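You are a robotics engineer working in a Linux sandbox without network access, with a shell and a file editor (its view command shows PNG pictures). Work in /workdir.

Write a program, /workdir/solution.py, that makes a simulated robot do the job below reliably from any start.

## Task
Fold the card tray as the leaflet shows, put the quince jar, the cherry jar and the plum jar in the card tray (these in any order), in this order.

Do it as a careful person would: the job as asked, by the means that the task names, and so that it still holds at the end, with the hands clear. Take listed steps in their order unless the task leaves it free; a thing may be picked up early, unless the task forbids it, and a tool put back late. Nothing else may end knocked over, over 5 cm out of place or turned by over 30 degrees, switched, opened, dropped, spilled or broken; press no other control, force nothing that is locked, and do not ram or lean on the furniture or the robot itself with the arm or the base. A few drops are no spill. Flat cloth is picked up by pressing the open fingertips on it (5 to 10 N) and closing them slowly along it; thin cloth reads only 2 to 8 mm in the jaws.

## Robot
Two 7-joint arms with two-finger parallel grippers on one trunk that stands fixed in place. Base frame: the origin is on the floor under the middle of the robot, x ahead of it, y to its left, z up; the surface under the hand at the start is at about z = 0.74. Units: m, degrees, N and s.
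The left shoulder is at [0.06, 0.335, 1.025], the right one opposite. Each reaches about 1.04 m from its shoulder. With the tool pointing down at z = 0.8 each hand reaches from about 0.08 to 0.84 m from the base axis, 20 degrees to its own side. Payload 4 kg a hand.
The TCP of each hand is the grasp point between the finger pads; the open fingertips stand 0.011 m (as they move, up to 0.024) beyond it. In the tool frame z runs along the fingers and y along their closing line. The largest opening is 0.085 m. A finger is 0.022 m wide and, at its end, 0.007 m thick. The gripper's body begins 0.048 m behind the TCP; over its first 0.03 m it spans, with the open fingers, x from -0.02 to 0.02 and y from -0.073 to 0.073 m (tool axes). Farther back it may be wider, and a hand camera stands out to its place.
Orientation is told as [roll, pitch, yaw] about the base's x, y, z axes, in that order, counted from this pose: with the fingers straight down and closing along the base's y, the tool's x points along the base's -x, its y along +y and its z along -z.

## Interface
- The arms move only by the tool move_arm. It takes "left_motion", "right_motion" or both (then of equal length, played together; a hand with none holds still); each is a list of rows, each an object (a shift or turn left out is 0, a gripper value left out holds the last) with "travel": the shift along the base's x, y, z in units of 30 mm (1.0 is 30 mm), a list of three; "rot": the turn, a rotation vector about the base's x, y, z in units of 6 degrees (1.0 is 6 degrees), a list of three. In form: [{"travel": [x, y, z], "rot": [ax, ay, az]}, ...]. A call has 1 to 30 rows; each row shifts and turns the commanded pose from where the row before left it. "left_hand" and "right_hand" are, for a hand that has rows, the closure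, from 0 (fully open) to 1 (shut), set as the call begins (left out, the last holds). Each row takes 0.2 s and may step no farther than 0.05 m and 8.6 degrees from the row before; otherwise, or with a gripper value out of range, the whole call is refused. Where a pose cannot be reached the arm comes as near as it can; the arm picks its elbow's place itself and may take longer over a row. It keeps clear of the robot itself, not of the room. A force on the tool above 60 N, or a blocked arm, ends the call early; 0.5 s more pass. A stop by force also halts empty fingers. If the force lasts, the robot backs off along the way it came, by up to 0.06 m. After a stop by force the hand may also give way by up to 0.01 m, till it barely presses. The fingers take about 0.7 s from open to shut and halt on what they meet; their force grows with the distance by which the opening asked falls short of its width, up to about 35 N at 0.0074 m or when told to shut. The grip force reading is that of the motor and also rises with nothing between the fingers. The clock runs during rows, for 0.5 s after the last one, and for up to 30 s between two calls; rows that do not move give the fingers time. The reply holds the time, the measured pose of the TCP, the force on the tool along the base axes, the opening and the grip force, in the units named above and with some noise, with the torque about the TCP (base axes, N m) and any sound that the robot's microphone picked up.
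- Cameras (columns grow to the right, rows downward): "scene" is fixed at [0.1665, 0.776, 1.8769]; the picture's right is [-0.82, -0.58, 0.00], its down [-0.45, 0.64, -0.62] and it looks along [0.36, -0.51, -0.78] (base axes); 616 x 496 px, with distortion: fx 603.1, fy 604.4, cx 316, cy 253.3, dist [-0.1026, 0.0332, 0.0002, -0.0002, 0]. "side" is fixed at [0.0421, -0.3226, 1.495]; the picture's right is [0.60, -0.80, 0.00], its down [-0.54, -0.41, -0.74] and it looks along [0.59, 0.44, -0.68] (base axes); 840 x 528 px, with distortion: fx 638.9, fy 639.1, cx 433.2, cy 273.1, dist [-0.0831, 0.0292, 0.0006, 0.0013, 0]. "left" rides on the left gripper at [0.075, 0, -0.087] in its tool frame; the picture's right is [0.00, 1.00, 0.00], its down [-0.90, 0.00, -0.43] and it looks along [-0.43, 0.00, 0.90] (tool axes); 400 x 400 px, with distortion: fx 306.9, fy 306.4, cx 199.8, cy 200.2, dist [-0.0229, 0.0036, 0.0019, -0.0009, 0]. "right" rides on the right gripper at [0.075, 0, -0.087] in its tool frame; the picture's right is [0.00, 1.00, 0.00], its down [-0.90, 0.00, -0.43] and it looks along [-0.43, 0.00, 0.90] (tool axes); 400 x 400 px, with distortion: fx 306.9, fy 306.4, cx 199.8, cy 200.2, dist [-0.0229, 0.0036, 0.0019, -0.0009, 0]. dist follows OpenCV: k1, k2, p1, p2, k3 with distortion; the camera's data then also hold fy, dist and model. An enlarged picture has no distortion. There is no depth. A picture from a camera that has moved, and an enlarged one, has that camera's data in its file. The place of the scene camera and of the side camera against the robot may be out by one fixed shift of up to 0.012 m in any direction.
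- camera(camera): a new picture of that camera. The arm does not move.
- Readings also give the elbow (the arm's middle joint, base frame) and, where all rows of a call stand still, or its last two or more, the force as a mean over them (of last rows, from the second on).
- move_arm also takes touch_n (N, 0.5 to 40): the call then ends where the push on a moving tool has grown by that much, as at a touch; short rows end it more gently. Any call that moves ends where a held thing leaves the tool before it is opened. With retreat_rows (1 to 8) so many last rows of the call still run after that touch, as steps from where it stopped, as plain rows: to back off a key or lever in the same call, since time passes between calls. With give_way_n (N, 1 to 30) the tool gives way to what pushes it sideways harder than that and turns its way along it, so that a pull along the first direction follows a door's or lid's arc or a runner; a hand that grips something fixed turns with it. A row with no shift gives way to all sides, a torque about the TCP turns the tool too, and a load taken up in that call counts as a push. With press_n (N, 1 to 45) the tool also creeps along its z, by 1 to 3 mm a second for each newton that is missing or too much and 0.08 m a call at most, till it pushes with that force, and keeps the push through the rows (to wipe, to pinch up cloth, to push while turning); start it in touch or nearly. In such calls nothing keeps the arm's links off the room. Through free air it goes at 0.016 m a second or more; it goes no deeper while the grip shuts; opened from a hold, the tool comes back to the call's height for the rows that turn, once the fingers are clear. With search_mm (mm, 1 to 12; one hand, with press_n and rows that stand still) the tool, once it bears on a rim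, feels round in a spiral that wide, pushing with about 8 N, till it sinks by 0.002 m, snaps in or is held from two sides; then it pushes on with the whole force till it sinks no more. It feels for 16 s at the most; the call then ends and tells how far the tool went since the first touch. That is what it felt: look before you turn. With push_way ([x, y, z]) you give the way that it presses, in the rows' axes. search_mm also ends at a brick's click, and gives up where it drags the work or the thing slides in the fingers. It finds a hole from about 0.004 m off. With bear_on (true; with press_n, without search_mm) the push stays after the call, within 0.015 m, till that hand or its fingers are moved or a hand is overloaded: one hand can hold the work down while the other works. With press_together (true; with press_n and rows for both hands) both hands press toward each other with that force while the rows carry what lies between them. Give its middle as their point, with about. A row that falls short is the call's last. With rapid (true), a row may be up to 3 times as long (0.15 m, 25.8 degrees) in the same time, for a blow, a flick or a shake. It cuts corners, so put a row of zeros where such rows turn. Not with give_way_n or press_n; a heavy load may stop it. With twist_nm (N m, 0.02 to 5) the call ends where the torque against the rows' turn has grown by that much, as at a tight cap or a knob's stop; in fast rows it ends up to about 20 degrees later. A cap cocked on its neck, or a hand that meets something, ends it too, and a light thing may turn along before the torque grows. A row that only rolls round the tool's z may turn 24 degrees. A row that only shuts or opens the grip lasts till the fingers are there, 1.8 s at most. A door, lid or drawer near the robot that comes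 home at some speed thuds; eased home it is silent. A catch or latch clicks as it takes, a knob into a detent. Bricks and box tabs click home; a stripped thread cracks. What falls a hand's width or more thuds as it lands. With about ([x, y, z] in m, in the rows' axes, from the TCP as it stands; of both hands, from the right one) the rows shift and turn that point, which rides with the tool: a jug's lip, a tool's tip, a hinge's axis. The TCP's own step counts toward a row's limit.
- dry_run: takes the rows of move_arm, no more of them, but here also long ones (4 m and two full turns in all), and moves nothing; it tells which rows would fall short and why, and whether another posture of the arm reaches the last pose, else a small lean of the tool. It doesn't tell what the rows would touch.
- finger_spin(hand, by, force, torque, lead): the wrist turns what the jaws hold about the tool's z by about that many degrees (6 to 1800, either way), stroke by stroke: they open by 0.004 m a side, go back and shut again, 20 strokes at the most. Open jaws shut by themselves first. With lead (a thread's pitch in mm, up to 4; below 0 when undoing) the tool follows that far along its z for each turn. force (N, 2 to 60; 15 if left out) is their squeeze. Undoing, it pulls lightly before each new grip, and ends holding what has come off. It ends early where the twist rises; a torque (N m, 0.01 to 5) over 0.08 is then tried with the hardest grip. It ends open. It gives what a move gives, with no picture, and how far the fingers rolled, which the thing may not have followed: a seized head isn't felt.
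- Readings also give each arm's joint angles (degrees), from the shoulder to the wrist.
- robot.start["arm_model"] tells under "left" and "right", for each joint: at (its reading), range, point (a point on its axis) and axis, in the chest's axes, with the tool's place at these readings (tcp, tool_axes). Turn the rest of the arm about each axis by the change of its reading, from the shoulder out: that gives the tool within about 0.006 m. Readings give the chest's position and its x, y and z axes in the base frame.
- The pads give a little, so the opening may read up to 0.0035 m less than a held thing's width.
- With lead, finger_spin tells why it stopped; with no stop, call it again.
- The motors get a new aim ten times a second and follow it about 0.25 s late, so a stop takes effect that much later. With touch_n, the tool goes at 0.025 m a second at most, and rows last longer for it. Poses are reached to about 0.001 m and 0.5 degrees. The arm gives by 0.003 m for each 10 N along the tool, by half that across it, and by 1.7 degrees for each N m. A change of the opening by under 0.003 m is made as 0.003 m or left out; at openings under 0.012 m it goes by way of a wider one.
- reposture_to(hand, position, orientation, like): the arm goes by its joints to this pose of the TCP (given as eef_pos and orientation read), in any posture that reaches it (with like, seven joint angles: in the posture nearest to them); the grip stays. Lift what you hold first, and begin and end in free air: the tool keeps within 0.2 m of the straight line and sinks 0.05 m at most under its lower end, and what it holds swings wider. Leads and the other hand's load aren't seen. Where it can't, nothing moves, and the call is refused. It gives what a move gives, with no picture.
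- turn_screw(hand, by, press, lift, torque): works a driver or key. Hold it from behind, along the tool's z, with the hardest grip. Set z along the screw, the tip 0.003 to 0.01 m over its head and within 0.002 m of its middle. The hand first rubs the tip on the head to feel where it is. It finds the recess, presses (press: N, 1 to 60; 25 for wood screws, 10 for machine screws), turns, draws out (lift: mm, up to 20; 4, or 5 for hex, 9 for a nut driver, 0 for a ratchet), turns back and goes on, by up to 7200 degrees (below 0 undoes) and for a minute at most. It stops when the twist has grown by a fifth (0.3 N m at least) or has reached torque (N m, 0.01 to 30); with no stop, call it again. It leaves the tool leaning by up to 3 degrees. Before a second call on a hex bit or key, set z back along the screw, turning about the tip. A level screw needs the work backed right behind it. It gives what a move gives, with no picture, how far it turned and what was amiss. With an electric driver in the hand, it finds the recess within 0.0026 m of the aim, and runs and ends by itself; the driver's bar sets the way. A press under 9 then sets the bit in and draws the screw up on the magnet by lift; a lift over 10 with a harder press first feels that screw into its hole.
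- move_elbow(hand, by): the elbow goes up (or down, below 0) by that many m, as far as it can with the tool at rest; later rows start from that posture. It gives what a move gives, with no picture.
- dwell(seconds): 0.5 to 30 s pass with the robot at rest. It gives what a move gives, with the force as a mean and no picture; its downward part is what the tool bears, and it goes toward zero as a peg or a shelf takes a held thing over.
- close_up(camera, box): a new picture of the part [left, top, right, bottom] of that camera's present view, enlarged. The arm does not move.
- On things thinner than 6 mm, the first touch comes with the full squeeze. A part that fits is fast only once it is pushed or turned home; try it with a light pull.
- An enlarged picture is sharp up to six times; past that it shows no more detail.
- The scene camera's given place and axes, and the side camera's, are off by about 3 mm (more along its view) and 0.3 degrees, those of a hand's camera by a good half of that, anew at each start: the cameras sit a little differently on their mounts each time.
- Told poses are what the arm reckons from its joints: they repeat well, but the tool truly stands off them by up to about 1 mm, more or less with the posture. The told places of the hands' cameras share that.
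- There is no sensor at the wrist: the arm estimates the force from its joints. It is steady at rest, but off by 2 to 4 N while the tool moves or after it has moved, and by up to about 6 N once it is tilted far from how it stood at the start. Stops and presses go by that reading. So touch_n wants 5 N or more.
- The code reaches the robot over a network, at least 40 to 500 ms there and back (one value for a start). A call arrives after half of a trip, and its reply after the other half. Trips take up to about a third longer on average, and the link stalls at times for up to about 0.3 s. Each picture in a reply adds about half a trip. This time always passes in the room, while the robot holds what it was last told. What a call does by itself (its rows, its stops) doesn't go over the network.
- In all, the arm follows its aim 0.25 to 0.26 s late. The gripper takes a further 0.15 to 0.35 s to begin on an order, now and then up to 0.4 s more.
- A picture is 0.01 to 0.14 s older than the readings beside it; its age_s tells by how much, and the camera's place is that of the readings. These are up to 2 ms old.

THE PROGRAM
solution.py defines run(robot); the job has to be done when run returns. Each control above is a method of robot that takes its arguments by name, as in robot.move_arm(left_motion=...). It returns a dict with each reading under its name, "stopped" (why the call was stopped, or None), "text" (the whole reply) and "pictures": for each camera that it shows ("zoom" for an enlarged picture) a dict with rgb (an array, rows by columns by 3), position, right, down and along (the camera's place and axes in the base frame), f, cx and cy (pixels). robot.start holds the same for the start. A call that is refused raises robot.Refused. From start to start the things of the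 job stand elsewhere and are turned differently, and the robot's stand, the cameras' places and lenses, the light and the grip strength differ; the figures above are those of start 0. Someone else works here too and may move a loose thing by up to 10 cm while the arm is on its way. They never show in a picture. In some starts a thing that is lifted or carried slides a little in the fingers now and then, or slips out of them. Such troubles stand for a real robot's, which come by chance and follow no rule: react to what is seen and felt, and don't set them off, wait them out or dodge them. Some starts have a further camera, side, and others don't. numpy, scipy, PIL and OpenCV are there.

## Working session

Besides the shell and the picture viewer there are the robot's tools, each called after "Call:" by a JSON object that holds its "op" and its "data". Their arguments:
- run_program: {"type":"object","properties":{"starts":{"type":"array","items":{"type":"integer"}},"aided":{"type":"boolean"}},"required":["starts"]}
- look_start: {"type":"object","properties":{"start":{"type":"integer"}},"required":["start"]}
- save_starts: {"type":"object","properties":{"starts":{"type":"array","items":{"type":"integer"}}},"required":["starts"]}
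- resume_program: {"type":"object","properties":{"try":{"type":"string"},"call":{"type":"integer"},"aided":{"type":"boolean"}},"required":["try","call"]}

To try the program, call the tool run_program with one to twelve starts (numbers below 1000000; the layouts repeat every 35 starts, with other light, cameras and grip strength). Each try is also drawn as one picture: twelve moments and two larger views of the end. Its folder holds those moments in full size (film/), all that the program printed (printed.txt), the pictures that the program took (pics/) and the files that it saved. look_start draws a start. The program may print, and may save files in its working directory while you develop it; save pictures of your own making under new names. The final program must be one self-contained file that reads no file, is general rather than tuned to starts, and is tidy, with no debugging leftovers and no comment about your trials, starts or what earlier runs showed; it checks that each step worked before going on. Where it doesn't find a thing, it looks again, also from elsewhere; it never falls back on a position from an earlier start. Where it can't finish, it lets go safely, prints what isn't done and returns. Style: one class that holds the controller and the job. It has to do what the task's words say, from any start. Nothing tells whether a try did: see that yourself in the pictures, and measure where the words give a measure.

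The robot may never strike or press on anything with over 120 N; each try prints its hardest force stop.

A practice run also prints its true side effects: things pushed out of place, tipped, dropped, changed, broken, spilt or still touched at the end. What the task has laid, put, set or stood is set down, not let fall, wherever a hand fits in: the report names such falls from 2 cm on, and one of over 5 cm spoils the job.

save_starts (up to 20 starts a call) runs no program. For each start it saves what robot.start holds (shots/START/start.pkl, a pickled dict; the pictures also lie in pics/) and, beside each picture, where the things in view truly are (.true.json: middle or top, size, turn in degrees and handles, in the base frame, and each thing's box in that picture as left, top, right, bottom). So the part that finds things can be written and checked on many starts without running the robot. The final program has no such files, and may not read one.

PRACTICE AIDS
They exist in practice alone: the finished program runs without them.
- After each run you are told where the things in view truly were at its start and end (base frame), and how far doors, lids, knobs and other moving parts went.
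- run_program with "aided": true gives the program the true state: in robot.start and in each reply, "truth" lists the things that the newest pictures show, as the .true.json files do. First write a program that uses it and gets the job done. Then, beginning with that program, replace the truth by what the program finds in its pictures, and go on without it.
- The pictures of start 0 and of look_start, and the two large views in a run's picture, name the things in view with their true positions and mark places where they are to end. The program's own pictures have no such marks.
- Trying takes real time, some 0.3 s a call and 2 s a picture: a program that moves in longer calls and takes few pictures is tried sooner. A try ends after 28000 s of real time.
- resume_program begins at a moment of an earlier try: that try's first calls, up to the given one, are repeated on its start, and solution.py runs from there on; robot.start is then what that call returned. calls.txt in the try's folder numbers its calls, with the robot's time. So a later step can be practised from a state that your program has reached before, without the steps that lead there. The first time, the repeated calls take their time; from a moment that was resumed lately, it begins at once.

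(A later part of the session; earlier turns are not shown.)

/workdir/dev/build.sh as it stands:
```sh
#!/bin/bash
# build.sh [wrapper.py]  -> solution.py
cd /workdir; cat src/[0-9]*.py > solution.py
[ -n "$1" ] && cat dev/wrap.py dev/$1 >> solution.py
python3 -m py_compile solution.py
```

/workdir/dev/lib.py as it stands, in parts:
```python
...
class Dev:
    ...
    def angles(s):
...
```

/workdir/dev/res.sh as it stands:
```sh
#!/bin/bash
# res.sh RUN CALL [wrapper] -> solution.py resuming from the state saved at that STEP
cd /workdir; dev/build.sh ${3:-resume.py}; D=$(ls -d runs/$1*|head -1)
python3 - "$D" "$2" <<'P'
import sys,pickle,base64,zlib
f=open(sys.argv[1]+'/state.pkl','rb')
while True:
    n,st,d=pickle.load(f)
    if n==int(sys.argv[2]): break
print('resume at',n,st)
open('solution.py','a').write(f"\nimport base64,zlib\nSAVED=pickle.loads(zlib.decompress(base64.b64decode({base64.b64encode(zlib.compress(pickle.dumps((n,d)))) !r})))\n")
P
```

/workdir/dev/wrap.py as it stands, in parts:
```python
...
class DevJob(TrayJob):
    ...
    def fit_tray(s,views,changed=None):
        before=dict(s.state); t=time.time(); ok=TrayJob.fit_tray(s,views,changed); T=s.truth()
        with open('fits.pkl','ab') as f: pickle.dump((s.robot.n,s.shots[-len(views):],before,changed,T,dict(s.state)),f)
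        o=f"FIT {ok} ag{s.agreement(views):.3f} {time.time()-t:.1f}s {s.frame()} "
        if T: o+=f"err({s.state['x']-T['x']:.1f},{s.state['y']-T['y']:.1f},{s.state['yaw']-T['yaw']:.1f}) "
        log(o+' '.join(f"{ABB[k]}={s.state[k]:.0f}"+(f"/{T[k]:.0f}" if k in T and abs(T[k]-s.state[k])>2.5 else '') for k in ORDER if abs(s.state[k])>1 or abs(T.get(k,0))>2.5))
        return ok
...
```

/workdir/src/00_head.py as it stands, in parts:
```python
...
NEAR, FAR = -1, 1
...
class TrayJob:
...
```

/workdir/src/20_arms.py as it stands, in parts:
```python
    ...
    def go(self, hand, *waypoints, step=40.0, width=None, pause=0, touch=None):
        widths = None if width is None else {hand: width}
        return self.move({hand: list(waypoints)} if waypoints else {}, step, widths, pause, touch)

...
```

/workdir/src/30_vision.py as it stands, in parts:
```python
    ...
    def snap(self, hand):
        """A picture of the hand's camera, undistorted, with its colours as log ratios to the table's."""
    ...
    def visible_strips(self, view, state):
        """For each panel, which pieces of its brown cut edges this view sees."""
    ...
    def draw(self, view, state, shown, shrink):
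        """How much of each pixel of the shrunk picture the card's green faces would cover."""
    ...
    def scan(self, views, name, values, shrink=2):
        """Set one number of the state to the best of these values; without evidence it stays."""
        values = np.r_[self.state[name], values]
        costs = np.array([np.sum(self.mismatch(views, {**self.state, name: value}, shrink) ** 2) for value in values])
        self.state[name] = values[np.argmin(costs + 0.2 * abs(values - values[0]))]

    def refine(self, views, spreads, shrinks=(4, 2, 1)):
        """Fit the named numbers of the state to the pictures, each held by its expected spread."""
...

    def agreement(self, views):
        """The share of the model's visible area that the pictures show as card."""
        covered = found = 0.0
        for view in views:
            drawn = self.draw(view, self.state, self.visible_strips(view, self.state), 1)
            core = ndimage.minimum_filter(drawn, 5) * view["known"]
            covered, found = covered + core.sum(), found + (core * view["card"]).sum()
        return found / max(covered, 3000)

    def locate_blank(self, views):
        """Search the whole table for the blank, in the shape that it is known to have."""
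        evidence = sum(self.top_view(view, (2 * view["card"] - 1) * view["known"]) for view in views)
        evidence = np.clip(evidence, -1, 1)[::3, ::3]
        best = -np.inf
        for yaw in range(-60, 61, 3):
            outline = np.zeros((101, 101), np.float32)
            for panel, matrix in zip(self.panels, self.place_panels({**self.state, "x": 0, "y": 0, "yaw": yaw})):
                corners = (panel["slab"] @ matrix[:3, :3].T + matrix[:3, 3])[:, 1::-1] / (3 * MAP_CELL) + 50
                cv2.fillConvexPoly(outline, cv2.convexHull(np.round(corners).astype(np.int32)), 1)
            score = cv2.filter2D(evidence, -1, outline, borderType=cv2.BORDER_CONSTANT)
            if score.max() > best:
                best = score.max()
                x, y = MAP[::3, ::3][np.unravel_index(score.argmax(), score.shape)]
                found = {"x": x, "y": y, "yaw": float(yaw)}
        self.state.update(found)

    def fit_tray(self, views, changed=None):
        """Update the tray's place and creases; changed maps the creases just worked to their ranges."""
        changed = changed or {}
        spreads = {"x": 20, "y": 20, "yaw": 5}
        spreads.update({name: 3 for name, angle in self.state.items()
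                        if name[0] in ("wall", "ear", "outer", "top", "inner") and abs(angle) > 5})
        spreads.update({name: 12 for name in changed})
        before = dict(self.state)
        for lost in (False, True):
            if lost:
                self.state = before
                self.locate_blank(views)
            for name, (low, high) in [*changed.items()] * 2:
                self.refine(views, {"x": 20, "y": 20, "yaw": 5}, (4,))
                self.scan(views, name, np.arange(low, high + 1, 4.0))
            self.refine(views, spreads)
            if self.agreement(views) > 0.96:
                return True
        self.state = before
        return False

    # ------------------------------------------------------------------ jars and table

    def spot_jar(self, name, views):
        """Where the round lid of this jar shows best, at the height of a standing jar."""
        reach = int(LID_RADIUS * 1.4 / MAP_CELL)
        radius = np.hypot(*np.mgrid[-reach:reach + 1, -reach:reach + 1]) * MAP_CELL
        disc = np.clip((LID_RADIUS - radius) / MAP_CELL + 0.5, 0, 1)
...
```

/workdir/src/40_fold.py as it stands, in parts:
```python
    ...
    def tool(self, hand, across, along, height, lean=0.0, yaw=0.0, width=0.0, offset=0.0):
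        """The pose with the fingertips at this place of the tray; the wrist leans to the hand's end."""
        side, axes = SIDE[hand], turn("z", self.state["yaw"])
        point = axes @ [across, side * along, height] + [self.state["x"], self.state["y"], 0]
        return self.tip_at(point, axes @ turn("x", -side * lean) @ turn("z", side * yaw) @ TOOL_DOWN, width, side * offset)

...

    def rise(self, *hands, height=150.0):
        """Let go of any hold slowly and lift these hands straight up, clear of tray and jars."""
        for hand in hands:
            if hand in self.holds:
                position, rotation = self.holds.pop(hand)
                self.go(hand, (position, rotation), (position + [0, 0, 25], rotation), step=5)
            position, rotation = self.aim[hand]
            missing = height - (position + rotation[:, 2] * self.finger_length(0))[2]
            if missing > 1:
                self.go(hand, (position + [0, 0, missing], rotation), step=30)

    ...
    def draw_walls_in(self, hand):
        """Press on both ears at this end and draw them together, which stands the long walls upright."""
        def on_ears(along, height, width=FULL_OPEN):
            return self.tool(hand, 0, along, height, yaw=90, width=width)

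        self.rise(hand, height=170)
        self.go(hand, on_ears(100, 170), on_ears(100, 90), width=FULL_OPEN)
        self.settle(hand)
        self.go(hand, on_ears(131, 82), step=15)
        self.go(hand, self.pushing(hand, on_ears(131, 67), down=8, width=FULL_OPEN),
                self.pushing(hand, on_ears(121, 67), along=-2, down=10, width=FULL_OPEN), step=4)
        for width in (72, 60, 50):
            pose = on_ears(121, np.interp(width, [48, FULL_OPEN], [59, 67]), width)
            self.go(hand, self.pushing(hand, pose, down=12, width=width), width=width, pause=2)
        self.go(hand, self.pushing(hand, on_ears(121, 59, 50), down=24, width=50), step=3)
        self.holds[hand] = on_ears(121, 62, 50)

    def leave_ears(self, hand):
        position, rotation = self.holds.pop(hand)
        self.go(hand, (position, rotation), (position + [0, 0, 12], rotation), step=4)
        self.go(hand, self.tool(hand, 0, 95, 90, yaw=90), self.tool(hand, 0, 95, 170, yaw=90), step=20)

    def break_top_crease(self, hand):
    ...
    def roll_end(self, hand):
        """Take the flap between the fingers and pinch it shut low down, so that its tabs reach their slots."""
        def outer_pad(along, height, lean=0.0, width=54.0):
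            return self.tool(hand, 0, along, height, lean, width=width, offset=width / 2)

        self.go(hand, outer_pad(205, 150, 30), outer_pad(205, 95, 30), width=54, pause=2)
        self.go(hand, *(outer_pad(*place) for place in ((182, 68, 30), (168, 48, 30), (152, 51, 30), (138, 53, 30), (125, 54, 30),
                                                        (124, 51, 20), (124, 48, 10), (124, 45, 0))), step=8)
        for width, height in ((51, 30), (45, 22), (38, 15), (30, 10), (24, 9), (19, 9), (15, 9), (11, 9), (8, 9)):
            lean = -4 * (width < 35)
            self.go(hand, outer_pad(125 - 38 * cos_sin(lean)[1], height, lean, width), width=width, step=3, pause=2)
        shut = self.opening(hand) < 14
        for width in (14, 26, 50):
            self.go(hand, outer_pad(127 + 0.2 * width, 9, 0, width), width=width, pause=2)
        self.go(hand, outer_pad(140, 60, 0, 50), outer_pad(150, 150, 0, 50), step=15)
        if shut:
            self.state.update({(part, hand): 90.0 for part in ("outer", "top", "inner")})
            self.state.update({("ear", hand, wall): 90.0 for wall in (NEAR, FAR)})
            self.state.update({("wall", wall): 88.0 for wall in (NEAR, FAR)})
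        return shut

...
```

```bash
cd /workdir; W=230 ./lg 051 'STEP|FIT|slide|set_down|JARERR' ; W=230 ./lg 051 '.' | tail -n 22
```

```text
## 051_start20
STEP 0 t=0/0 look the table over edge None 
FIT True ag0.998 0.7s [498.3 80. -8.6] err(0.3,0.0,-0.6) 
STEP 9 t=8/11 move the plum jar aside edge 348.0 q[541.8 471.6] c[515.9 -418.3] p[501.2 -308.4]
JARERR plum [499.6 -307.5] [500. -311. 36.]
[17] set_down R(127,-370,28.2) F(1,-2,-3) w54 |0,0,1 a1 row 8 (right hand): touch
JARERR plum [569. -303.9] [570. -307. 36.]
STEP 21 t=31/40 slide the blank into place edge 348.0 q[541.8 471.6] c[515.9 -418.3] p[569 -303.9]
FIT True ag0.996 0.3s [498.2 80.1 -8.3] err(0.2,0.1,-0.3) 
[31] slide_blank L(-82,200,90.5) F(1,2,0) R(82,-200,90.0) F(0,-1,0) |-1,0,1 a0 
[32] slide_blank L(-83,200,7.7) F(0,2,3) R(82,-200,7.2) F(1,1,0) |-1,0,1 a0 
[33] slide_blank L(-78,195,-0.8) F(-1,3,2) R(77,-196,-0.2) F(3,-2,3) |-1,0,1 a0 
[34] slide_blank L(-128,168,-0.6) F(1,3,1) R(79,-196,-0.2) F(-1,-2,3) |-22,-11,2 a7 
[35] slide_blank L(-134,172,15.1) F(0,1,0) R(85,-200,14.9) F(1,0,0) |-22,-11,2 a7 
FIT True ag0.998 0.1s [477.4 68.7 -0.9] err(0.4,-0.3,0.1) 
STEP 42 t=63/83 move the quince jar aside edge 348.0 q[539.8 472.2] c[515.9 -418.3] p[569 -303.9]
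[50] set_down L(101,406,27.0) F(0,0,-1) w53 |0,0,2 a0 row 8 (left hand): touch
STEP 54 t=83/107 crease the far wall edge 348.0 q[584.5 471.9] c[515.9 -418.3] p[569 -303.9]
FIT True ag0.998 0.1s [477.5 68.8 -0.8] err(0.5,-0.2,0.2) 
FIT True ag0.998 0.4s [479.6 68.9 -0.8] err(0.6,-0.1,0.2) FW=15
STEP 77 t=132/176 crease the near wall edge 348.0 q[584.1 473.1] c[515.9 -418.3] p[569 -303.9]
FIT True ag0.998 0.1s [480.4 68.9 -0.6] err(1.4,-0.1,0.4) FW=14
FIT True ag0.998 0.5s [479.1 68.9 -0.8] err(0.1,0.9,0.2) NW=11 FW=19
STEP 99 t=179/243 raise the long walls edge 348.0 q[583.8 472.9] c[515.9 -418.3] p[569 -303.9]
FIT True ag0.998 0.1s [479.5 68.8 -0.7] err(1.5,0.8,0.3) NW=12 FW=19
FIT True ag0.998 0.7s [480.6 67.4 -1.1] err(0.6,-0.6,-0.1) NW=76 FW=78
STEP 122 t=241/346 fold the left ears in edge 348.0 q[583.5 472.5] c[515.9 -418.3] p[569 -303.9]
FIT True ag0.998 0.9s [482.7 66.7 -0.6] err(2.7,-1.3,0.4) NW=73 FW=77 LNE=74 LFE=75
STEP 137 t=283/423 fold the right ears in edge 348.0 q[585.7 472.6] c[515.9 -418.3] p[569 -303.9]
FIT True ag0.996 0.3s [479.8 68.4 -1. ] err(0.8,0.4,-0.0) NW=74 FW=75 LNE=74 LFE=75
FIT True ag0.996 0.9s [480.2 68.3 -1.1] err(1.2,0.3,-0.1) NW=75 FW=75 LNE=74 LFE=75 RNE=76 RFE=77
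STEP 162 t=349/551 raise the right end wall edge 348.0 q[585.7 472.6] c[515.9 -418.3] p[569.8 -305.9]
FIT True ag0.996 0.4s [480.3 69.1 -1.1] err(1.3,0.1,-0.1) NW=75 FW=75 LNE=74 LFE=75 RNE=76 RFE=77 RI=22
FIT True ag0.996 0.9s [480.1 69.9 -1.2] err(1.1,0.9,-0.2) NW=72 FW=73 LNE=74 LFE=75 RNE=75 RFE=76 RO=49 RI=26
STEP 181 t=398/658 raise the left end wall edge 348.0 q[585.7 472.6] c[515.9 -418.3] p[569.6 -305.3]
FIT True ag0.998 0.2s [480.8 68.2 -0.8] err(1.8,-0.8,0.2) NW=72 FW=74 LNE=74 LFE=75 RNE=75 RFE=76 RO=49 RI=26
FIT True ag0.998 0.5s [480.9 67.9 -0.8] err(1.9,-1.1,0.2) NW=72 FW=74 LNE=74 LFE=75 RNE=75 RFE=76 LI=21 RO=49 RI=26
FIT True ag0.997 0.7s [481.4 67.8 -0.6] err(2.4,-1.2,0.4) NW=70 FW=74 LNE=73 LFE=74 RNE=75 RFE=76 LO=49 LI=27/24 RO=49 RI=26
STEP 210 t=469/799 roll and lock the left end edge 348.0 q[583.9 472.7] c[515.9 -418.3] p[569.6 -305.3]
FIT True ag0.996 0.4s [480.2 69.6 -1.3] err(1.2,0.6,-0.3) NW=71 FW=73 LNE=73 LFE=74 RNE=75 RFE=75 LO=49 LI=27/24 RO=50 RI=25
FIT True ag0.961 0.7s [482.5 82.5 -0.4] err(3.5,14.5,0.6) NW=89 FW=94 LNE=74/87 LFE=77/88 RNE=75/87 RFE=75/88 LO=49/41 LI=29/24 RO=50/43 RI=25
FIT False ag0.895 1.9s [500. 76. 9.] err(21.0,8.0,10.0) NW=89 FW=94 LNE=74/88 LFE=77/90 RNE=75/87 RFE=75/88 LO=50 LT=55/8 LI=27/24 RO=50/43 RI=25
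FIT False ag0.849 2.6s [506. 70. 6.] err(27.0,2.0,7.0) NW=89 FW=94 LNE=74/88 LFE=77/90 RNE=75/87 RFE=75/88 LO=50 LT=55/8 LI=27/24 RO=50/43 RI=25
[230] get_behind_flap L(1,218,56.9) F(0,2,2) NW=90? FW=92 LNE=87 LFE=88 RNE=87 RFE=88 LO=41 LT=2 LI=24 RO=43 RT=1 RI=25 |-3,-15,2 a-1 
[231] break_top_crease L(0,131,102.8) F(0,3,0) NW=90? FW=92 LNE=89 LFE=89 RNE=87 RFE=88 LO=72 LT=3 LI=26 RO=43 RT=1 RI=25 |-3,-15,2 a-1 
[232] break_top_crease L(0,127,82.0) F(0,1,-1) NW=90? FW=92 LNE=89 LFE=89 RNE=87 RFE=88 LO=79 LT=4 LI=29 RO=43 RT=1 RI=25 |-3,-15,2 a-1 
[233] break_top_crease L(0,123,81.3) F(0,2,-1) NW=90? FW=92 LNE=89 LFE=89 RNE=87 RFE=88 LO=82 LT=4 LI=29 RO=43 RT=1 RI=25 |-3,-15,2 a-1 
[234] break_top_crease L(0,118,80.2) F(0,2,-1) NW=90? FW=92 LNE=89 LFE=90 RNE=87 RFE=88 LO=85 LT=4 LI=28 RO=43 RT=1 RI=25 |-3,-15,1 a-1 
[235] break_top_crease L(-1,115,77.2) F(0,2,0) NW=90? FW=92 LNE=90 LFE=90 RNE=87 RFE=88 LO=88 LT=4 LI=28 RO=43 RT=1 RI=25 |-3,-15,1 a-1 
[236] break_top_crease L(0,114,74.1) F(0,3,1) NW=90? FW=92 LNE=90 LFE=90 RNE=87 RFE=88 LO=90 LT=5 LI=28 RO=43 RT=1 RI=25 |-3,-15,1 a-1 
[237] break_top_crease L(0,112,72.4) F(0,3,5) NW=90? FW=92 LNE=90 LFE=90 RNE=87 RFE=88 LO=90 LT=9 LI=35 RO=43 RT=1 RI=25 |-3,-15,1 a-1 
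[238] break_top_crease L(0,114,69.6) F(0,3,10) NW=90? FW=92 LNE=90 LFE=90 RNE=87 RFE=88 LO=90 LT=11 LI=36 RO=43 RT=1 RI=25 |-3,-15,1 a-1 
[239] break_top_crease L(0,114,68.7) F(0,3,14) NW=90? FW=92 LNE=90 LFE=90 RNE=87 RFE=88 LO=90 LT=13 LI=36 RO=43 RT=1 RI=25 |-3,-15,1 a-1 
[240] break_top_crease L(0,114,68.0) F(-1,3,20) NW=90? FW=92 LNE=90 LFE=90 RNE=87 RFE=88 LO=90 LT=16 LI=39 RO=43 RT=1 RI=25 |-3,-15,1 a-1 
[241] break_top_crease L(0,114,66.9) F(-1,0,24) NW=90? FW=92 LNE=90 LFE=90 RNE=87 RFE=88 LO=90 LT=21 LI=40 RO=43 RT=1 RI=25 |-3,-15,1 a-1 
[242] break_top_crease L(-1,197,110.4) F(0,0,0) NW=90? FW=92 LNE=88 LFE=90 RNE=87 RFE=88 LO=50 LT=8 LI=24 RO=43 RT=1 RI=25 |-3,-15,2 a-1 
[243] rise L(-1,198,150.4) F(1,1,0) NW=91 FW=92 LNE=88 LFE=90? RNE=87 RFE=88 LO=50 LT=8 LI=24 RO=43 RT=1 RI=25 |-3,-15,2 a-1 
[244] look L(-1,140,219.4) F(1,1,0) NW=91 FW=92 LNE=88 LFE=90? RNE=87 RFE=88 LO=50 LT=8 LI=24 RO=43 RT=1 RI=25 |-3,-15,2 a-1 
[246] look L(-70,182,269.2) F(1,2,0) NW=91 FW=92 LNE=88 LFE=90 RNE=87 RFE=88 LO=50? LT=8 LI=24 RO=43 RT=1 RI=25 |-3,-15,2 a-1 
FIT False ag0.895 1.9s [500. 76. 9.] err(21.0,8.0,10.0) NW=89 FW=94 LNE=74/88 LFE=77/90 RNE=75/87 RFE=75/88 LO=50 LT=55/8 LI=27/24 RO=50/43 RI=25
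[248] look L(-30,252,310.3) F(-1,0,1) NW=91 FW=92 LNE=88 LFE=90 RNE=87 RFE=88 LO=50 LT=8? LI=24 RO=43 RT=1 RI=25 |-21,-8,2 a-10 
[250] look L(-131,141,310.1) F(1,2,3) NW=91 FW=92 LNE=88 LFE=90 RNE=87 RFE=88 LO=50 LT=8? LI=24 RO=43 RT=1 RI=25 |-21,-8,2 a-10 
FIT False ag0.849 2.6s [506. 70. 6.] err(27.0,2.0,7.0) NW=89 FW=94 LNE=74/88 LFE=77/90 RNE=75/87 RFE=75/88 LO=50 LT=55/8 LI=27/24 RO=50/43 RI=25
[252] rise R(-41,-118,86.6) F(0,-1,-1) w50 NW=77 FW=77 LNE=76 LFE=76 RNE=75 RFE=76 LO=49 LT=8? LI=24 RO=43 RT=1 RI=25 |-27,-2,1 a-7 
[253] rise R(-40,-118,204.6) F(1,0,0) w50 NW=77 FW=77 LNE=76 LFE=76 RNE=75 RFE=76 LO=49? LT=8 LI=24 RO=43 RT=1 RI=25 |-27,-2,1 a-7 
```

```bash
cd /workdir; cat > dev/off.py <<'EOF'
"""offline helpers: replay fits"""
import sys,glob,pickle,types,time,numpy as np
src=''.join(open(f).read() for f in sorted(glob.glob('/workdir/src/[0-9]*.py')))
M=types.ModuleType('M'); exec(compile(src,'sol','exec'),M.__dict__)
np.set_printoptions(precision=1,suppress=True,linewidth=220)
ORDER=[('wall',-1),('wall',1),('ear','left',-1),('ear','left',1),('ear','right',-1),('ear','right',1),('outer','left'),('top','left'),('inner','left'),('outer','right'),('top','right'),('inner','right')]
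ABB=dict(zip(ORDER,'NW FW LNE LFE RNE RFE LO LT LI RO RT RI'.split()))
START=pickle.load(open('/workdir/shots/0/start.pkl','rb'))
class Fake:
    start=START
    def camera(s,camera): return {'pictures':{camera:s.p}}
def job(): return M.TrayJob(Fake())
def views(j,shots):
    o=[]
    for h,p in shots: j.robot.p=p; o.append(j.snap(h))
    return o
def load(path):
    f=open(path,'rb'); o=[]
    while True:
        try: o.append(pickle.load(f))
        except EOFError: return o
def fits(run): return [(d.split('/')[-2],)+r for d in sorted(glob.glob(f'/workdir/runs/{run}*/')) if glob.glob(d+'fits.pkl') for r in load(d+'fits.pkl')]
def err(st,T):
    if not T: return ' '.join(f"{ABB[k]}={st[k]:.0f}" for k in ORDER if abs(st[k])>1)
    return f"err({st['x']-T['x']:.1f},{st['y']-T['y']:.1f},{st['yaw']-T['yaw']:.1f}) "+' '.join(f"{ABB[k]}={st[k]:.0f}/{T[k]:.0f}" for k in ORDER if k in T and abs(T[k]-st[k])>3.5)
def overlay(j,vs,shots,path):
    import cv2
    ims=[]
    for v,(h,p) in zip(vs,shots):
        d=j.draw(v,j.state,j.visible_strips(v,j.state),1)
        a=np.dstack([v['card']*v['known'],d*v['known'],0.4*(1-v['known'])])*255
        ims.append(np.vstack([np.asarray(p['rgb']),a.astype(np.uint8)]))
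    cv2.imwrite(path,np.hstack(ims)[...,::-1])
EOF
cat > /tmp/t1.py <<'EOF'
import sys; sys.path.insert(0,'/workdir/dev')
from off import *
F=fits('051'); j=job()
for run,n,shots,before,changed,T,after in F:
    if n==229:
        vs=views(j,shots); j.state=dict(after); j.state.update({k:T[k] for k in ORDER+['x','y','yaw']})
        print(j.agreement(vs)); overlay(j,vs,shots,'/workdir/view/ov.png')
print([f[1] for f in F])
EOF
python3 /tmp/t1.py; W=230 ./lg 051 '.' | grep -E "^\[2(1[0-9]|2[0-9])\]"
```

```text
[9, 30, 42, 62, 77, 85, 99, 107, 122, 137, 147, 162, 171, 181, 191, 200, 210, 217, 228, 247, 251]
[211] stand_by L(-41,220,169.9) F(1,1,3) NW=72 FW=72 LNE=74 LFE=75 RNE=75 RFE=76 LO=50? LT=2 LI=24 RO=49 RT=1 RI=25 |-2,1,1 a0 
[212] rise R(-2,-33,28.3) F(2,-1,-1) NW=72 FW=72 LNE=74 LFE=75 RNE=75 RFE=76 LO=50? LT=2 LI=24 RO=49 RT=1 RI=25 |-2,1,1 a0 
[213] rise R(-3,-33,150.0) F(1,-1,0) NW=72 FW=72 LNE=74 LFE=75? RNE=75 RFE=76 LO=50 LT=2 LI=24 RO=49 RT=1 RI=25 |-2,1,1 a0 
[214] look R(0,-140,220.4) F(2,0,-1) NW=72? FW=72 LNE=74 LFE=75 RNE=75 RFE=76 LO=50 LT=2 LI=24 RO=49 RT=1 RI=25 |-2,1,1 a0 
[216] look R(-71,-181,270.2) F(1,0,-1) NW=72 FW=72? LNE=74 LFE=75 RNE=75 RFE=76 LO=50 LT=2 LI=24 RO=49 RT=1 RI=25 |-2,1,1 a0 
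[218] draw_walls_in R(0,-99,90.5) F(2,0,1) w85 NW=72 FW=72 LNE=74 LFE=75? RNE=75 RFE=76 LO=50 LT=2 LI=24 RO=49 RT=1 RI=25 |-1,-1,1 a0 
[219] draw_walls_in R(0,-131,82.0) F(1,1,0) w85 NW=72 FW=72 LNE=74 LFE=75? RNE=75 RFE=76 LO=50 LT=2 LI=24 RO=49 RT=1 RI=25 |-1,-1,1 a0 
[220] draw_walls_in R(0,-122,64.8) F(1,-2,6) w87 NW=74 FW=76 LNE=74 LFE=75? RNE=88 RFE=89 LO=48 LT=2 LI=24 RO=49 RT=1 RI=25 |-1,-1,1 a0 
[221] draw_walls_in R(0,-122,60.8) F(2,-1,5) w74 NW=83 FW=84 LNE=79 LFE=75? RNE=87 RFE=88 LO=41 LT=2 LI=24 RO=49 RT=1 RI=25 |-1,-1,1 a0 
[222] draw_walls_in R(0,-122,57.5) F(0,-2,5) w60 NW=88 FW=90 LNE=85 LFE=75? RNE=86 RFE=88 LO=41 LT=2 LI=24 RO=49 RT=1 RI=25 |-1,-1,1 a0 
[223] draw_walls_in R(0,-121,56.0) F(0,-1,5) w52 NW=90 FW=91 LNE=86 LFE=75? RNE=87 RFE=88 LO=41 LT=2 LI=24 RO=48 RT=1 RI=25 |-1,-1,1 a0 
[224] draw_walls_in R(-1,-122,52.6) F(1,1,12) w52 NW=90 FW=92 LNE=87 LFE=75? RNE=87 RFE=88 LO=41 LT=2 LI=24 RO=43 RT=1 RI=25 |-1,-1,2 a0 
[225] look L(0,140,221.0) F(0,2,0) NW=90 FW=92 LNE=87 LFE=88 RNE=87 RFE=88 LO=41? LT=2 LI=24 RO=43 RT=1 RI=25 |-1,-1,2 a0 
[227] look L(-70,181,270.5) F(0,1,-2) NW=90 FW=92 LNE=87 LFE=88 RNE=87 RFE=88 LO=41? LT=2 LI=24 RO=43 RT=1 RI=25 |-1,-2,2 a0 
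[229] get_behind_flap L(0,252,83.7) F(1,2,3) NW=90 FW=92 LNE=87 LFE=88? RNE=87 RFE=88 LO=41 LT=2 LI=24 RO=43 RT=1 RI=25 |-3,-15,2 a-1 
```

```bash
cd /workdir; sed -i 's/n==229/n==228/' /tmp/t1.py; python3 /tmp/t1.py
```

```text
0.99257505
[9, 30, 42, 62, 77, 85, 99, 107, 122, 137, 147, 162, 171, 181, 191, 200, 210, 217, 228, 247, 251]
```

View /workdir/view/ov.png

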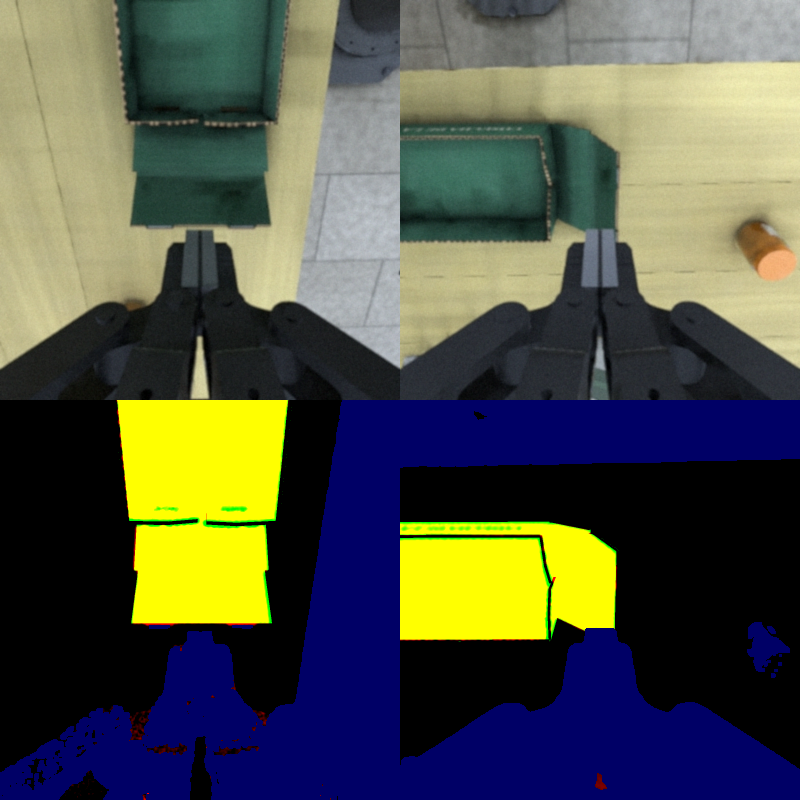

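```bash
cd /workdir; python3 - <<'EOF'
p='src/30_vision.py'; s=open(p).read()
a=s.index('    def agreement(self, views):'); b=s.index('    def locate_blank')
s=s[:a]+'''    def misfit(self, views):
        """The area in which model and pictures clearly disagree, as a share of the model's."""
        covered = wrong = 0.0
        for view in views:
            drawn = self.draw(view, self.state, self.visible_strips(view, self.state), 1)
            differ = (abs(drawn - view["card"]) * view["known"] > 0.6) & (ndimage.maximum_filter(drawn, 61) > 0)
            covered += (drawn * view["known"]).sum()
            wrong += ndimage.binary_opening(differ, np.ones((3, 3))).sum()
        return wrong / covered if covered > 3000 else 1.0

'''+s[b:]
a=s.index('    def fit_tray('); b=s.index('    # ------------------------------------------------------------------ jars and table')
s=s[:a]+'''    def fit_tray(self, views, changed=None):
        """Update the tray's place and creases; changed maps the creases just worked to their ranges.

        If that leaves a misfit, the other bent creases are searched too, and then the whole table.
        """
        before, changed, place = dict(self.state), changed or {}, {"x": 20, "y": 20, "yaw": 5}
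        bent = {name: (max(angle - 28, 0), angle + 28) for name, angle in before.items()
                if name[0] in ("wall", "ear", "outer", "top", "inner") and abs(angle) > 5}
        fits = []
        for ranges, lost in ((changed, False), ({**bent, **changed}, False), (changed, True), ({**bent, **changed}, True)):
            self.state = dict(before)
            if lost:
                self.locate_blank(views)
            for sweep in range(2):
                if sweep or lost:
                    self.refine(views, place, (4,))
                for name, (low, high) in ranges.items():
                    self.scan(views, name, np.arange(low, high + 1, 4.0))
            self.refine(views, {**place, **dict.fromkeys(bent, 4), **dict.fromkeys(ranges, 12)})
            fits.append((self.misfit(views), self.state))
            if fits[-1][0] < 0.004:
                break
        misfit, state = min(fits, key=lambda fit: fit[0])
        self.state = state if misfit < 0.02 else before
        return misfit < 0.02

'''+s[b:]
open(p,'w').write(s)
p='src/40_fold.py'; s=open(p).read()
s=s.replace('''        self.holds[hand] = on_ears(121, 62, 50)
''','''        self.holds[hand] = on_ears(121, 62, 50)
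        self.expect(wall=90, ear=87)
''')
s=s.replace('''        self.go(hand, self.tool(hand, 0, 95, 90, yaw=90), self.tool(hand, 0, 95, 170, yaw=90), step=20)
''','''        self.go(hand, self.tool(hand, 0, 95, 90, yaw=90), self.tool(hand, 0, 95, 170, yaw=90), step=20)
''')
s=s.replace('''            self.state.update({("ear", hand, wall): 90.0 for wall in (NEAR, FAR)})
            self.state.update({("wall", wall): 88.0 for wall in (NEAR, FAR)})
''','')
s=s.replace('''    def rise(self, *hands''','''    def expect(self, **angles):
        """Note the angles at which all creases of these kinds should now stand."""
        self.state.update({name: float(angles[name[0]]) for name in self.state if name[0] in angles})

    def rise(self, *hands''')
open(p,'w').write(s)
p='dev/wrap.py'; s=open(p).read()
s=s.replace('ag{s.agreement(views):.3f}','mis{s.misfit(views):.4f}')
open(p,'w').write(s)
EOF
cat > dev/refit.py <<'EOF'
from off import *
for run in sys.argv[1:]:
  j=job()
  for name,n,shots,before,changed,T,after in fits(run):
    vs=views(j,shots); j.state=dict(before); t=time.time(); ok=j.fit_tray(vs,changed)
    print(name,n,ok,f'{j.misfit(vs):.4f} {time.time()-t:.1f}s',err(j.state,T))
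EOF
python3 dev/refit.py 051
```

```text
051_start20 9 True 0.0007 1.2s err(0.2,-0.0,-0.5) 
051_start20 30 True 0.0021 0.4s err(0.2,0.1,-0.3) 
051_start20 42 True 0.0007 0.1s err(0.3,-0.3,0.1) 
051_start20 62 True 0.0004 0.1s err(0.5,-0.2,0.2) 
051_start20 77 True 0.0005 0.5s err(0.6,-0.1,0.2) 
051_start20 85 True 0.0008 0.2s err(1.1,-0.2,0.3) 
051_start20 99 True 0.0001 0.5s err(0.4,0.9,0.3) 
051_start20 107 True 0.0006 0.1s err(1.3,0.7,0.2) 
051_start20 122 True 0.0000 0.7s err(0.4,-0.6,-0.2) 
051_start20 137 True 0.0004 0.7s err(2.6,-1.3,0.4) 
051_start20 147 True 0.0019 0.2s err(0.8,0.5,-0.0) 
051_start20 162 True 0.0026 0.8s err(1.2,0.3,-0.2) 
051_start20 171 True 0.0026 0.4s err(1.4,0.1,-0.2) 
051_start20 181 True 0.0031 0.8s err(0.9,1.1,-0.1) 
051_start20 191 True 0.0000 0.3s err(1.9,-0.7,0.2) 
051_start20 200 True 0.0001 0.4s err(1.9,-1.2,0.2) 
051_start20 210 True 0.0021 0.6s err(2.5,-1.2,0.5) 
051_start20 217 True 0.0019 0.4s err(1.1,0.7,-0.2) 
051_start20 228 True 0.0026 2.1s err(2.7,0.2,0.5) RNE=75/87 RFE=75/88 RO=50/43
051_start20 247 True 0.0029 1.1s err(2.5,-0.9,0.7) RNE=75/87 RFE=75/88 LT=42/8 LI=-7/24 RO=50/43
051_start20 251 True 0.0035 6.5s err(2.2,-0.9,0.4) RNE=75/87 RFE=51/88 LT=16/8 LI=19/24 RO=13/43
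```

```bash
cd /workdir; dev/res.sh 051 210
```

```text
resume at 210 roll and lock the left end
```

Call:
{"op": "resume_program", "data": {"try": "051_start20", "call": 210, "aided": true}}

```text
start 20: the program ran to its end; ended at 821 s after 169 calls; force stops 0; side effects: none; picture: runs/052_start20/film.png
truly, at the start (base frame, m): card tray middle [0.498, 0.08, 0.741], turned -98.0 degrees; quince jar middle [0.54, 0.473, 0.776], turned -148.0 degrees; card tray inside top [0.502, 0.08, 0.743], turned -98.0 degrees; cherry jar middle [0.515, -0.421, 0.776], turned -160.0 degrees; plum jar middle [0.5, -0.311, 0.776], turned -101.0 degrees; card tray front wall middle [0.401, 0.095, 0.741], turned to 0.0 degrees (shut 90.0, open 0.0); card tray left front ear middle [0.424, 0.243, 0.741], turned to 0.0 degrees (shut 90.0, open 0.0); card tray left outer wall middle [0.52, 0.234, 0.741], turned to 0.0 degrees (shut 90.0, open 0.0); card tray right inner wall middle [0.465, -0.141, 0.741], turned to 0.0 degrees (shut 90.0, open 0.0); card tray left wall top middle [0.525, 0.268, 0.741], turned to 0.0 degrees (shut 90.0, open 0.0); card tray right wall top middle [0.47, -0.108, 0.741], turned to 0.0 degrees (shut 90.0, open 0.0); card tray back wall middle [0.595, 0.066, 0.741], turned to 0.0 degrees (shut 90.0, open 0.0); card tray left inner wall middle [0.53, 0.302, 0.741], turned to 0.0 degrees (shut 90.0, open 0.0); card tray left back ear middle [0.615, 0.215, 0.741], turned to 0.0 degrees (shut 90.0, open 0.0); card tray right outer wall middle [0.475, -0.073, 0.741], turned to 0.0 degrees (shut 90.0, open 0.0); card tray right front ear middle [0.38, -0.054, 0.741], turned to 0.0 degrees (shut 90.0, open 0.0)
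truly, at the end (base frame, m): card tray middle [0.479, 0.067, 0.741], turned -91.0 degrees; quince jar middle [0.482, 0.14, 0.779], turned -118.0 degrees; card tray inside top [0.483, 0.067, 0.743], turned -91.0 degrees; cherry jar middle [0.481, -0.004, 0.779], turned 170.0 degrees; plum jar middle [0.483, 0.068, 0.779], turned -132.0 degrees; card tray left wall top middle [0.482, 0.188, 0.804], turned to 93.9 degrees (shut 90.0, open 0.0); card tray left front ear middle [0.445, 0.188, 0.772], turned to 89.6 degrees (shut 90.0, open 0.0); card tray left outer wall middle [0.482, 0.191, 0.773], turned to 89.6 degrees (shut 90.0, open 0.0); card tray left inner wall middle [0.482, 0.184, 0.773], turned to 85.5 degrees (shut 90.0, open 0.0); card tray left back ear middle [0.518, 0.187, 0.772], turned to 89.6 degrees (shut 90.0, open 0.0); card tray front wall middle [0.413, 0.069, 0.773], turned to 89.8 degrees (shut 90.0, open 0.0); card tray right wall top middle [0.477, -0.053, 0.804], turned to 93.8 degrees (shut 90.0, open 0.0); card tray back wall middle [0.546, 0.066, 0.773], turned to 90.0 degrees (shut 90.0, open 0.0); card tray right outer wall middle [0.477, -0.056, 0.773], turned to 89.6 degrees (shut 90.0, open 0.0); card tray right inner wall middle [0.477, -0.049, 0.773], turned to 85.6 degrees (shut 90.0, open 0.0); card tray right back ear middle [0.513, -0.053, 0.772], turned to 89.6 degrees (shut 90.0, open 0.0)
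truly, parts that move: card tray front wall turns from 90 (shut) to 0 (open) degrees: 0 at the start, 0 to 134.3 on the way, 89.8 at the end; card tray left front ear turns from 90 (shut) to 0 (open) degrees: 0 at the start, -0.3 to 129.3 on the way, 89.6 at the end; card tray left outer wall turns from 90 (shut) to 0 (open) degrees: 0 at the start, 0 to 92.7 on the way, 89.6 at the end; card tray right inner wall turns from 90 (shut) to 0 (open) degrees: 0 at the start, 0 to 109.7 on the way, 85.6 at the end; card tray left wall top turns from 90 (shut) to 0 (open) degrees: 0 at the start, 0 to 97.9 on the way, 93.9 at the end; card tray right wall top turns from 90 (shut) to 0 (open) degrees: 0 at the start, -0.5 to 98.5 on the way, 93.8 at the end; card tray back wall turns from 90 (shut) to 0 (open) degrees: 0 at the start, 0 to 135.1 on the way, 90 at the end; card tray left inner wall turns from 90 (shut) to 0 (open) degrees: 0 at the start, 0 to 109.7 on the way, 85.5 at the end
Could not put the cherry jar in the tray: the tray is not where it was, or not in the shape it should have
```

```bash
cd /workdir; W=170 ./lg 052 'STEP|FIT|set_down|JARERR|heard|LEFT' | sed -E 's/NW=[0-9]+\?? FW=[0-9]+\?? LNE=[0-9]+\?? LFE=[0-9]+\?? RNE=[0-9]+\?? RFE=[0-9]+\?? //' ; W=230 ./lg 052 '.' | grep -c . 
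```

```text
## 052_start20
STEP 210 t=470/0 roll and lock the left end edge 348.0 q[583.9 472.7] c[515.9 -418.3] p[569.6 -305.3]
FIT True mis0.0032 0.5s [480.7 69.6 -1.3] err(1.7,0.6,-0.3) LO=49 LI=27/24 RO=49 RI=25
FIT True mis0.0006 1.2s [481.4 68.2 -0.6] err(2.4,-0.8,0.4) LO=40 LI=27/24 RO=49/40 RI=25
FIT True mis0.0020 1.2s [481.4 67.3 -0.6] err(2.4,-0.7,0.4) LO=50 LT=55/49 LI=18/25 RO=49/40 RI=25
[250] roll_end L(1,101,37.1) F(0,1,1) w52 LO=87 LT=86 LI=40 RO=40 RT=1 RI=25 |-2,-2,1 a0 row 4 (left hand): LEFT
[256] roll_end L(0,119,7.8) F(0,1,1) w18 LO=90 LT=69 LI=109 RO=40 RT=1 RI=25 |-2,-1,1 a0 row 3 (left hand): LEFT
FIT True mis0.0002 0.8s [481.1 65.2 -0.9] err(2.1,-1.8,0.1) LO=90 LT=90/78 LI=90/101 RO=49/40 RI=25
[272] hold L(0,119,64.6) F(0,1,23) LO=90 LT=91 LI=89 RO=40 RT=1 RI=25 |-2,2,1 a0 heard: click, click
STEP 274 t=596/229 roll and lock the right end edge 348.0 q[583 472.4] c[515.9 -418.3] p[570.3 -305.7]
FIT True mis0.0032 0.6s [480.9 68. -1.3] err(1.9,1.0,-0.3) LO=90 LT=90/92 LI=90 RO=40 RI=23
FIT True mis0.0033 1.2s [480.9 67.8 -1.3] err(0.9,0.8,-0.3) LO=90 LT=90/93 LI=90 RO=51 RT=50 RI=25
[300] roll_end R(1,-100,34.8) F(1,0,1) w50 LO=90 LT=92 LI=88 RO=90 RT=87 RI=40 |-2,0,1 a0 row 5 (right hand): LEFT
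[302] roll_end R(1,-103,22.1) F(1,1,1) w46 LO=90 LT=94 LI=86 RO=89 RT=97 RI=43 |-2,0,1 a0 row 5 (right hand): LEFT
[307] roll_end R(0,-119,8.4) F(1,0,-1) w19 LO=90 LT=94 LI=86 RO=90 RT=70 RI=109 |-2,0,1 a0 row 3 (right hand): LEFT
FIT True mis0.0000 0.8s [481.4 69.1 -1. ] err(2.4,1.1,-0.0) NW=88 FW=92 LNE=87 LFE=88 RNE=86/90 RFE=87 LO=90 LT=90/95 LI=90/85 RO=90 RT=89/78 RI=89/101
[323] hold R(-1,-119,65.0) F(0,0,25) LO=90 LT=95 LI=85 RO=90 RT=94 RI=87 |-2,-1,1 a0 heard: click, click
STEP 323 t=684/393 put the plum jar in the tray edge 348.0 q[583 472.4] c[515.9 -418.3] p[569.5 -306.2]
[335] set_down R(1,0,31.3) F(1,-1,-2) w54 LO=90 LT=94 LI=86 RO=90 RT=94 RI=86 |-2,-2,1 a0 row 25 (right hand): touch
FIT True mis0.0000 0.7s [481.2 69.8 -1. ] err(2.2,2.8,-0.0) NW=88 FW=91 LNE=87 LFE=88 RNE=85/90 RFE=87/90 LO=90 LT=90/94 LI=90/86 RO=88 RT=89/94 RI=88
JARERR plum [484.5 71.8] [483. 68. 39.]
JARERR plum [484.4 71.9] [483. 68. 39.]
STEP 343 t=724/445 put the quince jar in the tray edge 348.0 q[583 472.4] c[515.9 -418.3] p[484.4 71.9]
[351] set_down L(-1,70,30.6) F(0,1,-1) w53 LO=90 LT=94 LI=86 RO=90 RT=94 RI=86 |-2,-3,1 a0 row 25 (left hand): touch
FIT True mis0.0152 5.8s [481.5 65.3 -0.8] err(2.5,-1.7,0.2) NW=89 FW=92 LNE=86/90 LFE=88 RNE=85/90 RFE=87/90 LO=89 LT=93 LI=80/86 RO=88 RT=89/94 RI=88
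JARERR quince [484. 137.6] [482. 140. 39.]
JARERR plum [485.6 64.5] [483. 68. 39.]
JARERR quince [484. 137.4] [482. 140. 39.]
JARERR plum [485.6 64.7] [483. 68. 39.]
STEP 359 t=756/495 put the cherry jar in the tray edge 348.0 c[515.9 -418.3] p[485.6 64.7] q[484 137.4]
[367] set_down R(0,-69,31.9) F(1,0,-2) w53 LO=90 LT=94 LI=86 RO=90 RT=94 RI=86 |-2,2,1 a0 row 25 (right hand): touch
FIT False mis0.0744 6.8s [481.5 65.3 -0.8] err(2.5,-1.7,0.2) NW=89 FW=92 LNE=86/90 LFE=88 RNE=85/90 RFE=87/90 LO=89 LT=93 LI=80/86 RO=88 RT=89/94 RI=88
FIT False mis0.0979 12.1s [481.5 65.3 -0.8] err(2.5,-1.7,0.2) NW=89 FW=92 LNE=86/90 LFE=88 RNE=85/90 RFE=87/90 LO=89 LT=93 LI=80/86 RO=88 RT=89/94 RI=88
165
```

View /workdir/runs/052_start20/film.png

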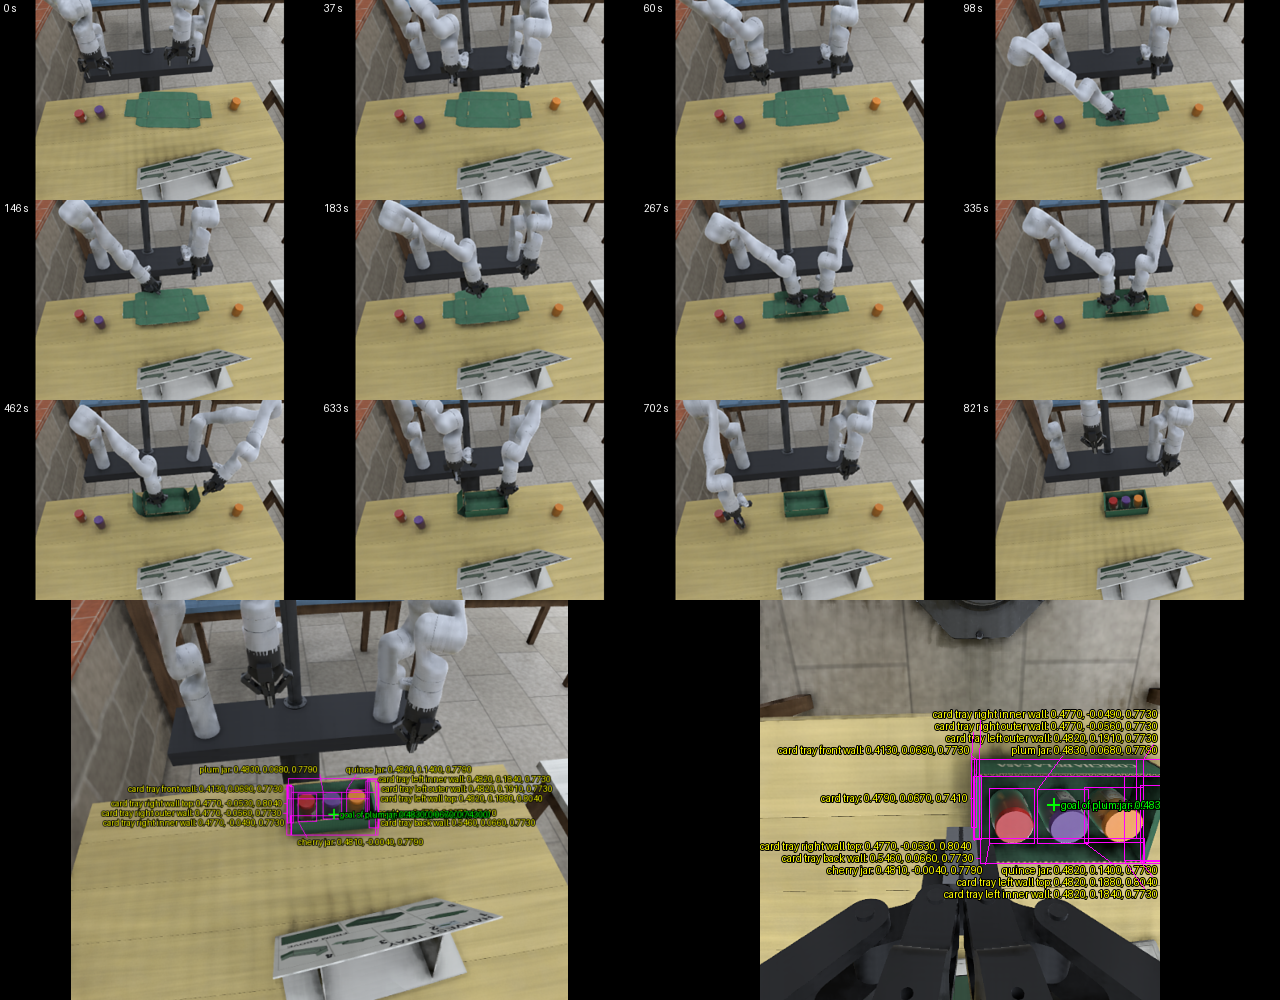

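```bash
cd /workdir; ls runs/052_start20/pics | grep png | tail -n 14 | tr '\n' ' '; cat dev/sheet.py; python3 - <<'EOF'
import cv2,glob,numpy as np
fs=sorted(glob.glob('/workdir/runs/052_start20/pics/*.png'))
fs=[f for f in fs if 'left' in f or 'right' in f][-16:]
ims=[cv2.imread(f) for f in fs]
pick=[0,3,4,7,8,9]
cv2.imwrite('/workdir/view/s.png',np.vstack([np.hstack([ims[i] for i in pick[:3]]),np.hstack([ims[i] for i in pick[3:]])]))
print([fs[i].split('/')[-1] for i in pick])
EOF
```

```text
370_right.png 380_right.png 391_right.png 393_right.png 394_right.png 397_left.png 408_left.png 410_left.png 411_left.png 414_right.png 425_right.png 427_right.png 429_right.png 431_right.png import sys,glob,cv2,numpy as np,os
os.path.exists("/workdir/view/sheet.png") and os.remove("/workdir/view/sheet.png")
D=sorted(glob.glob('/workdir/runs/*/'))[-1] if len(sys.argv)<2 or sys.argv[1]=='-' else glob.glob(f'/workdir/runs/{sys.argv[1]}*/')[0]
pat=sys.argv[2] if len(sys.argv)>2 else '*zoom'
cols=int(sys.argv[3]) if len(sys.argv)>3 else 4
h=int(sys.argv[4]) if len(sys.argv)>4 else 360
fs=sorted(glob.glob(D+f'pics/{pat}.png'))
if len(sys.argv)>5: fs=eval('fs['+sys.argv[5]+']')
ims=[]
for f in fs:
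    im=cv2.imread(f); w=int(h*1.25); k=h/im.shape[0]; im=cv2.resize(im,None,fx=k,fy=k,interpolation=cv2.INTER_AREA)
    t=np.zeros((h,w,3),'u1'); x=max(0,(im.shape[1]-w)//2); im=im[:h,x:x+w]; t[:im.shape[0],:im.shape[1]]=im
    cv2.putText(t,os.path.basename(f)[:-4],(3,14),0,0.5,(0,0,255),1); ims.append(t)
cols=min(cols,len(ims))
while len(ims)%cols: ims.append(ims[0]*0)
cv2.imwrite('/workdir/view/sheet.png',np.vstack([np.hstack(ims[i:i+cols]) for i in range(0,len(ims),cols)]))
['346_right.png', '380_right.png', '391_right.png', '397_left.png', '408_left.png', '410_left.png']
```

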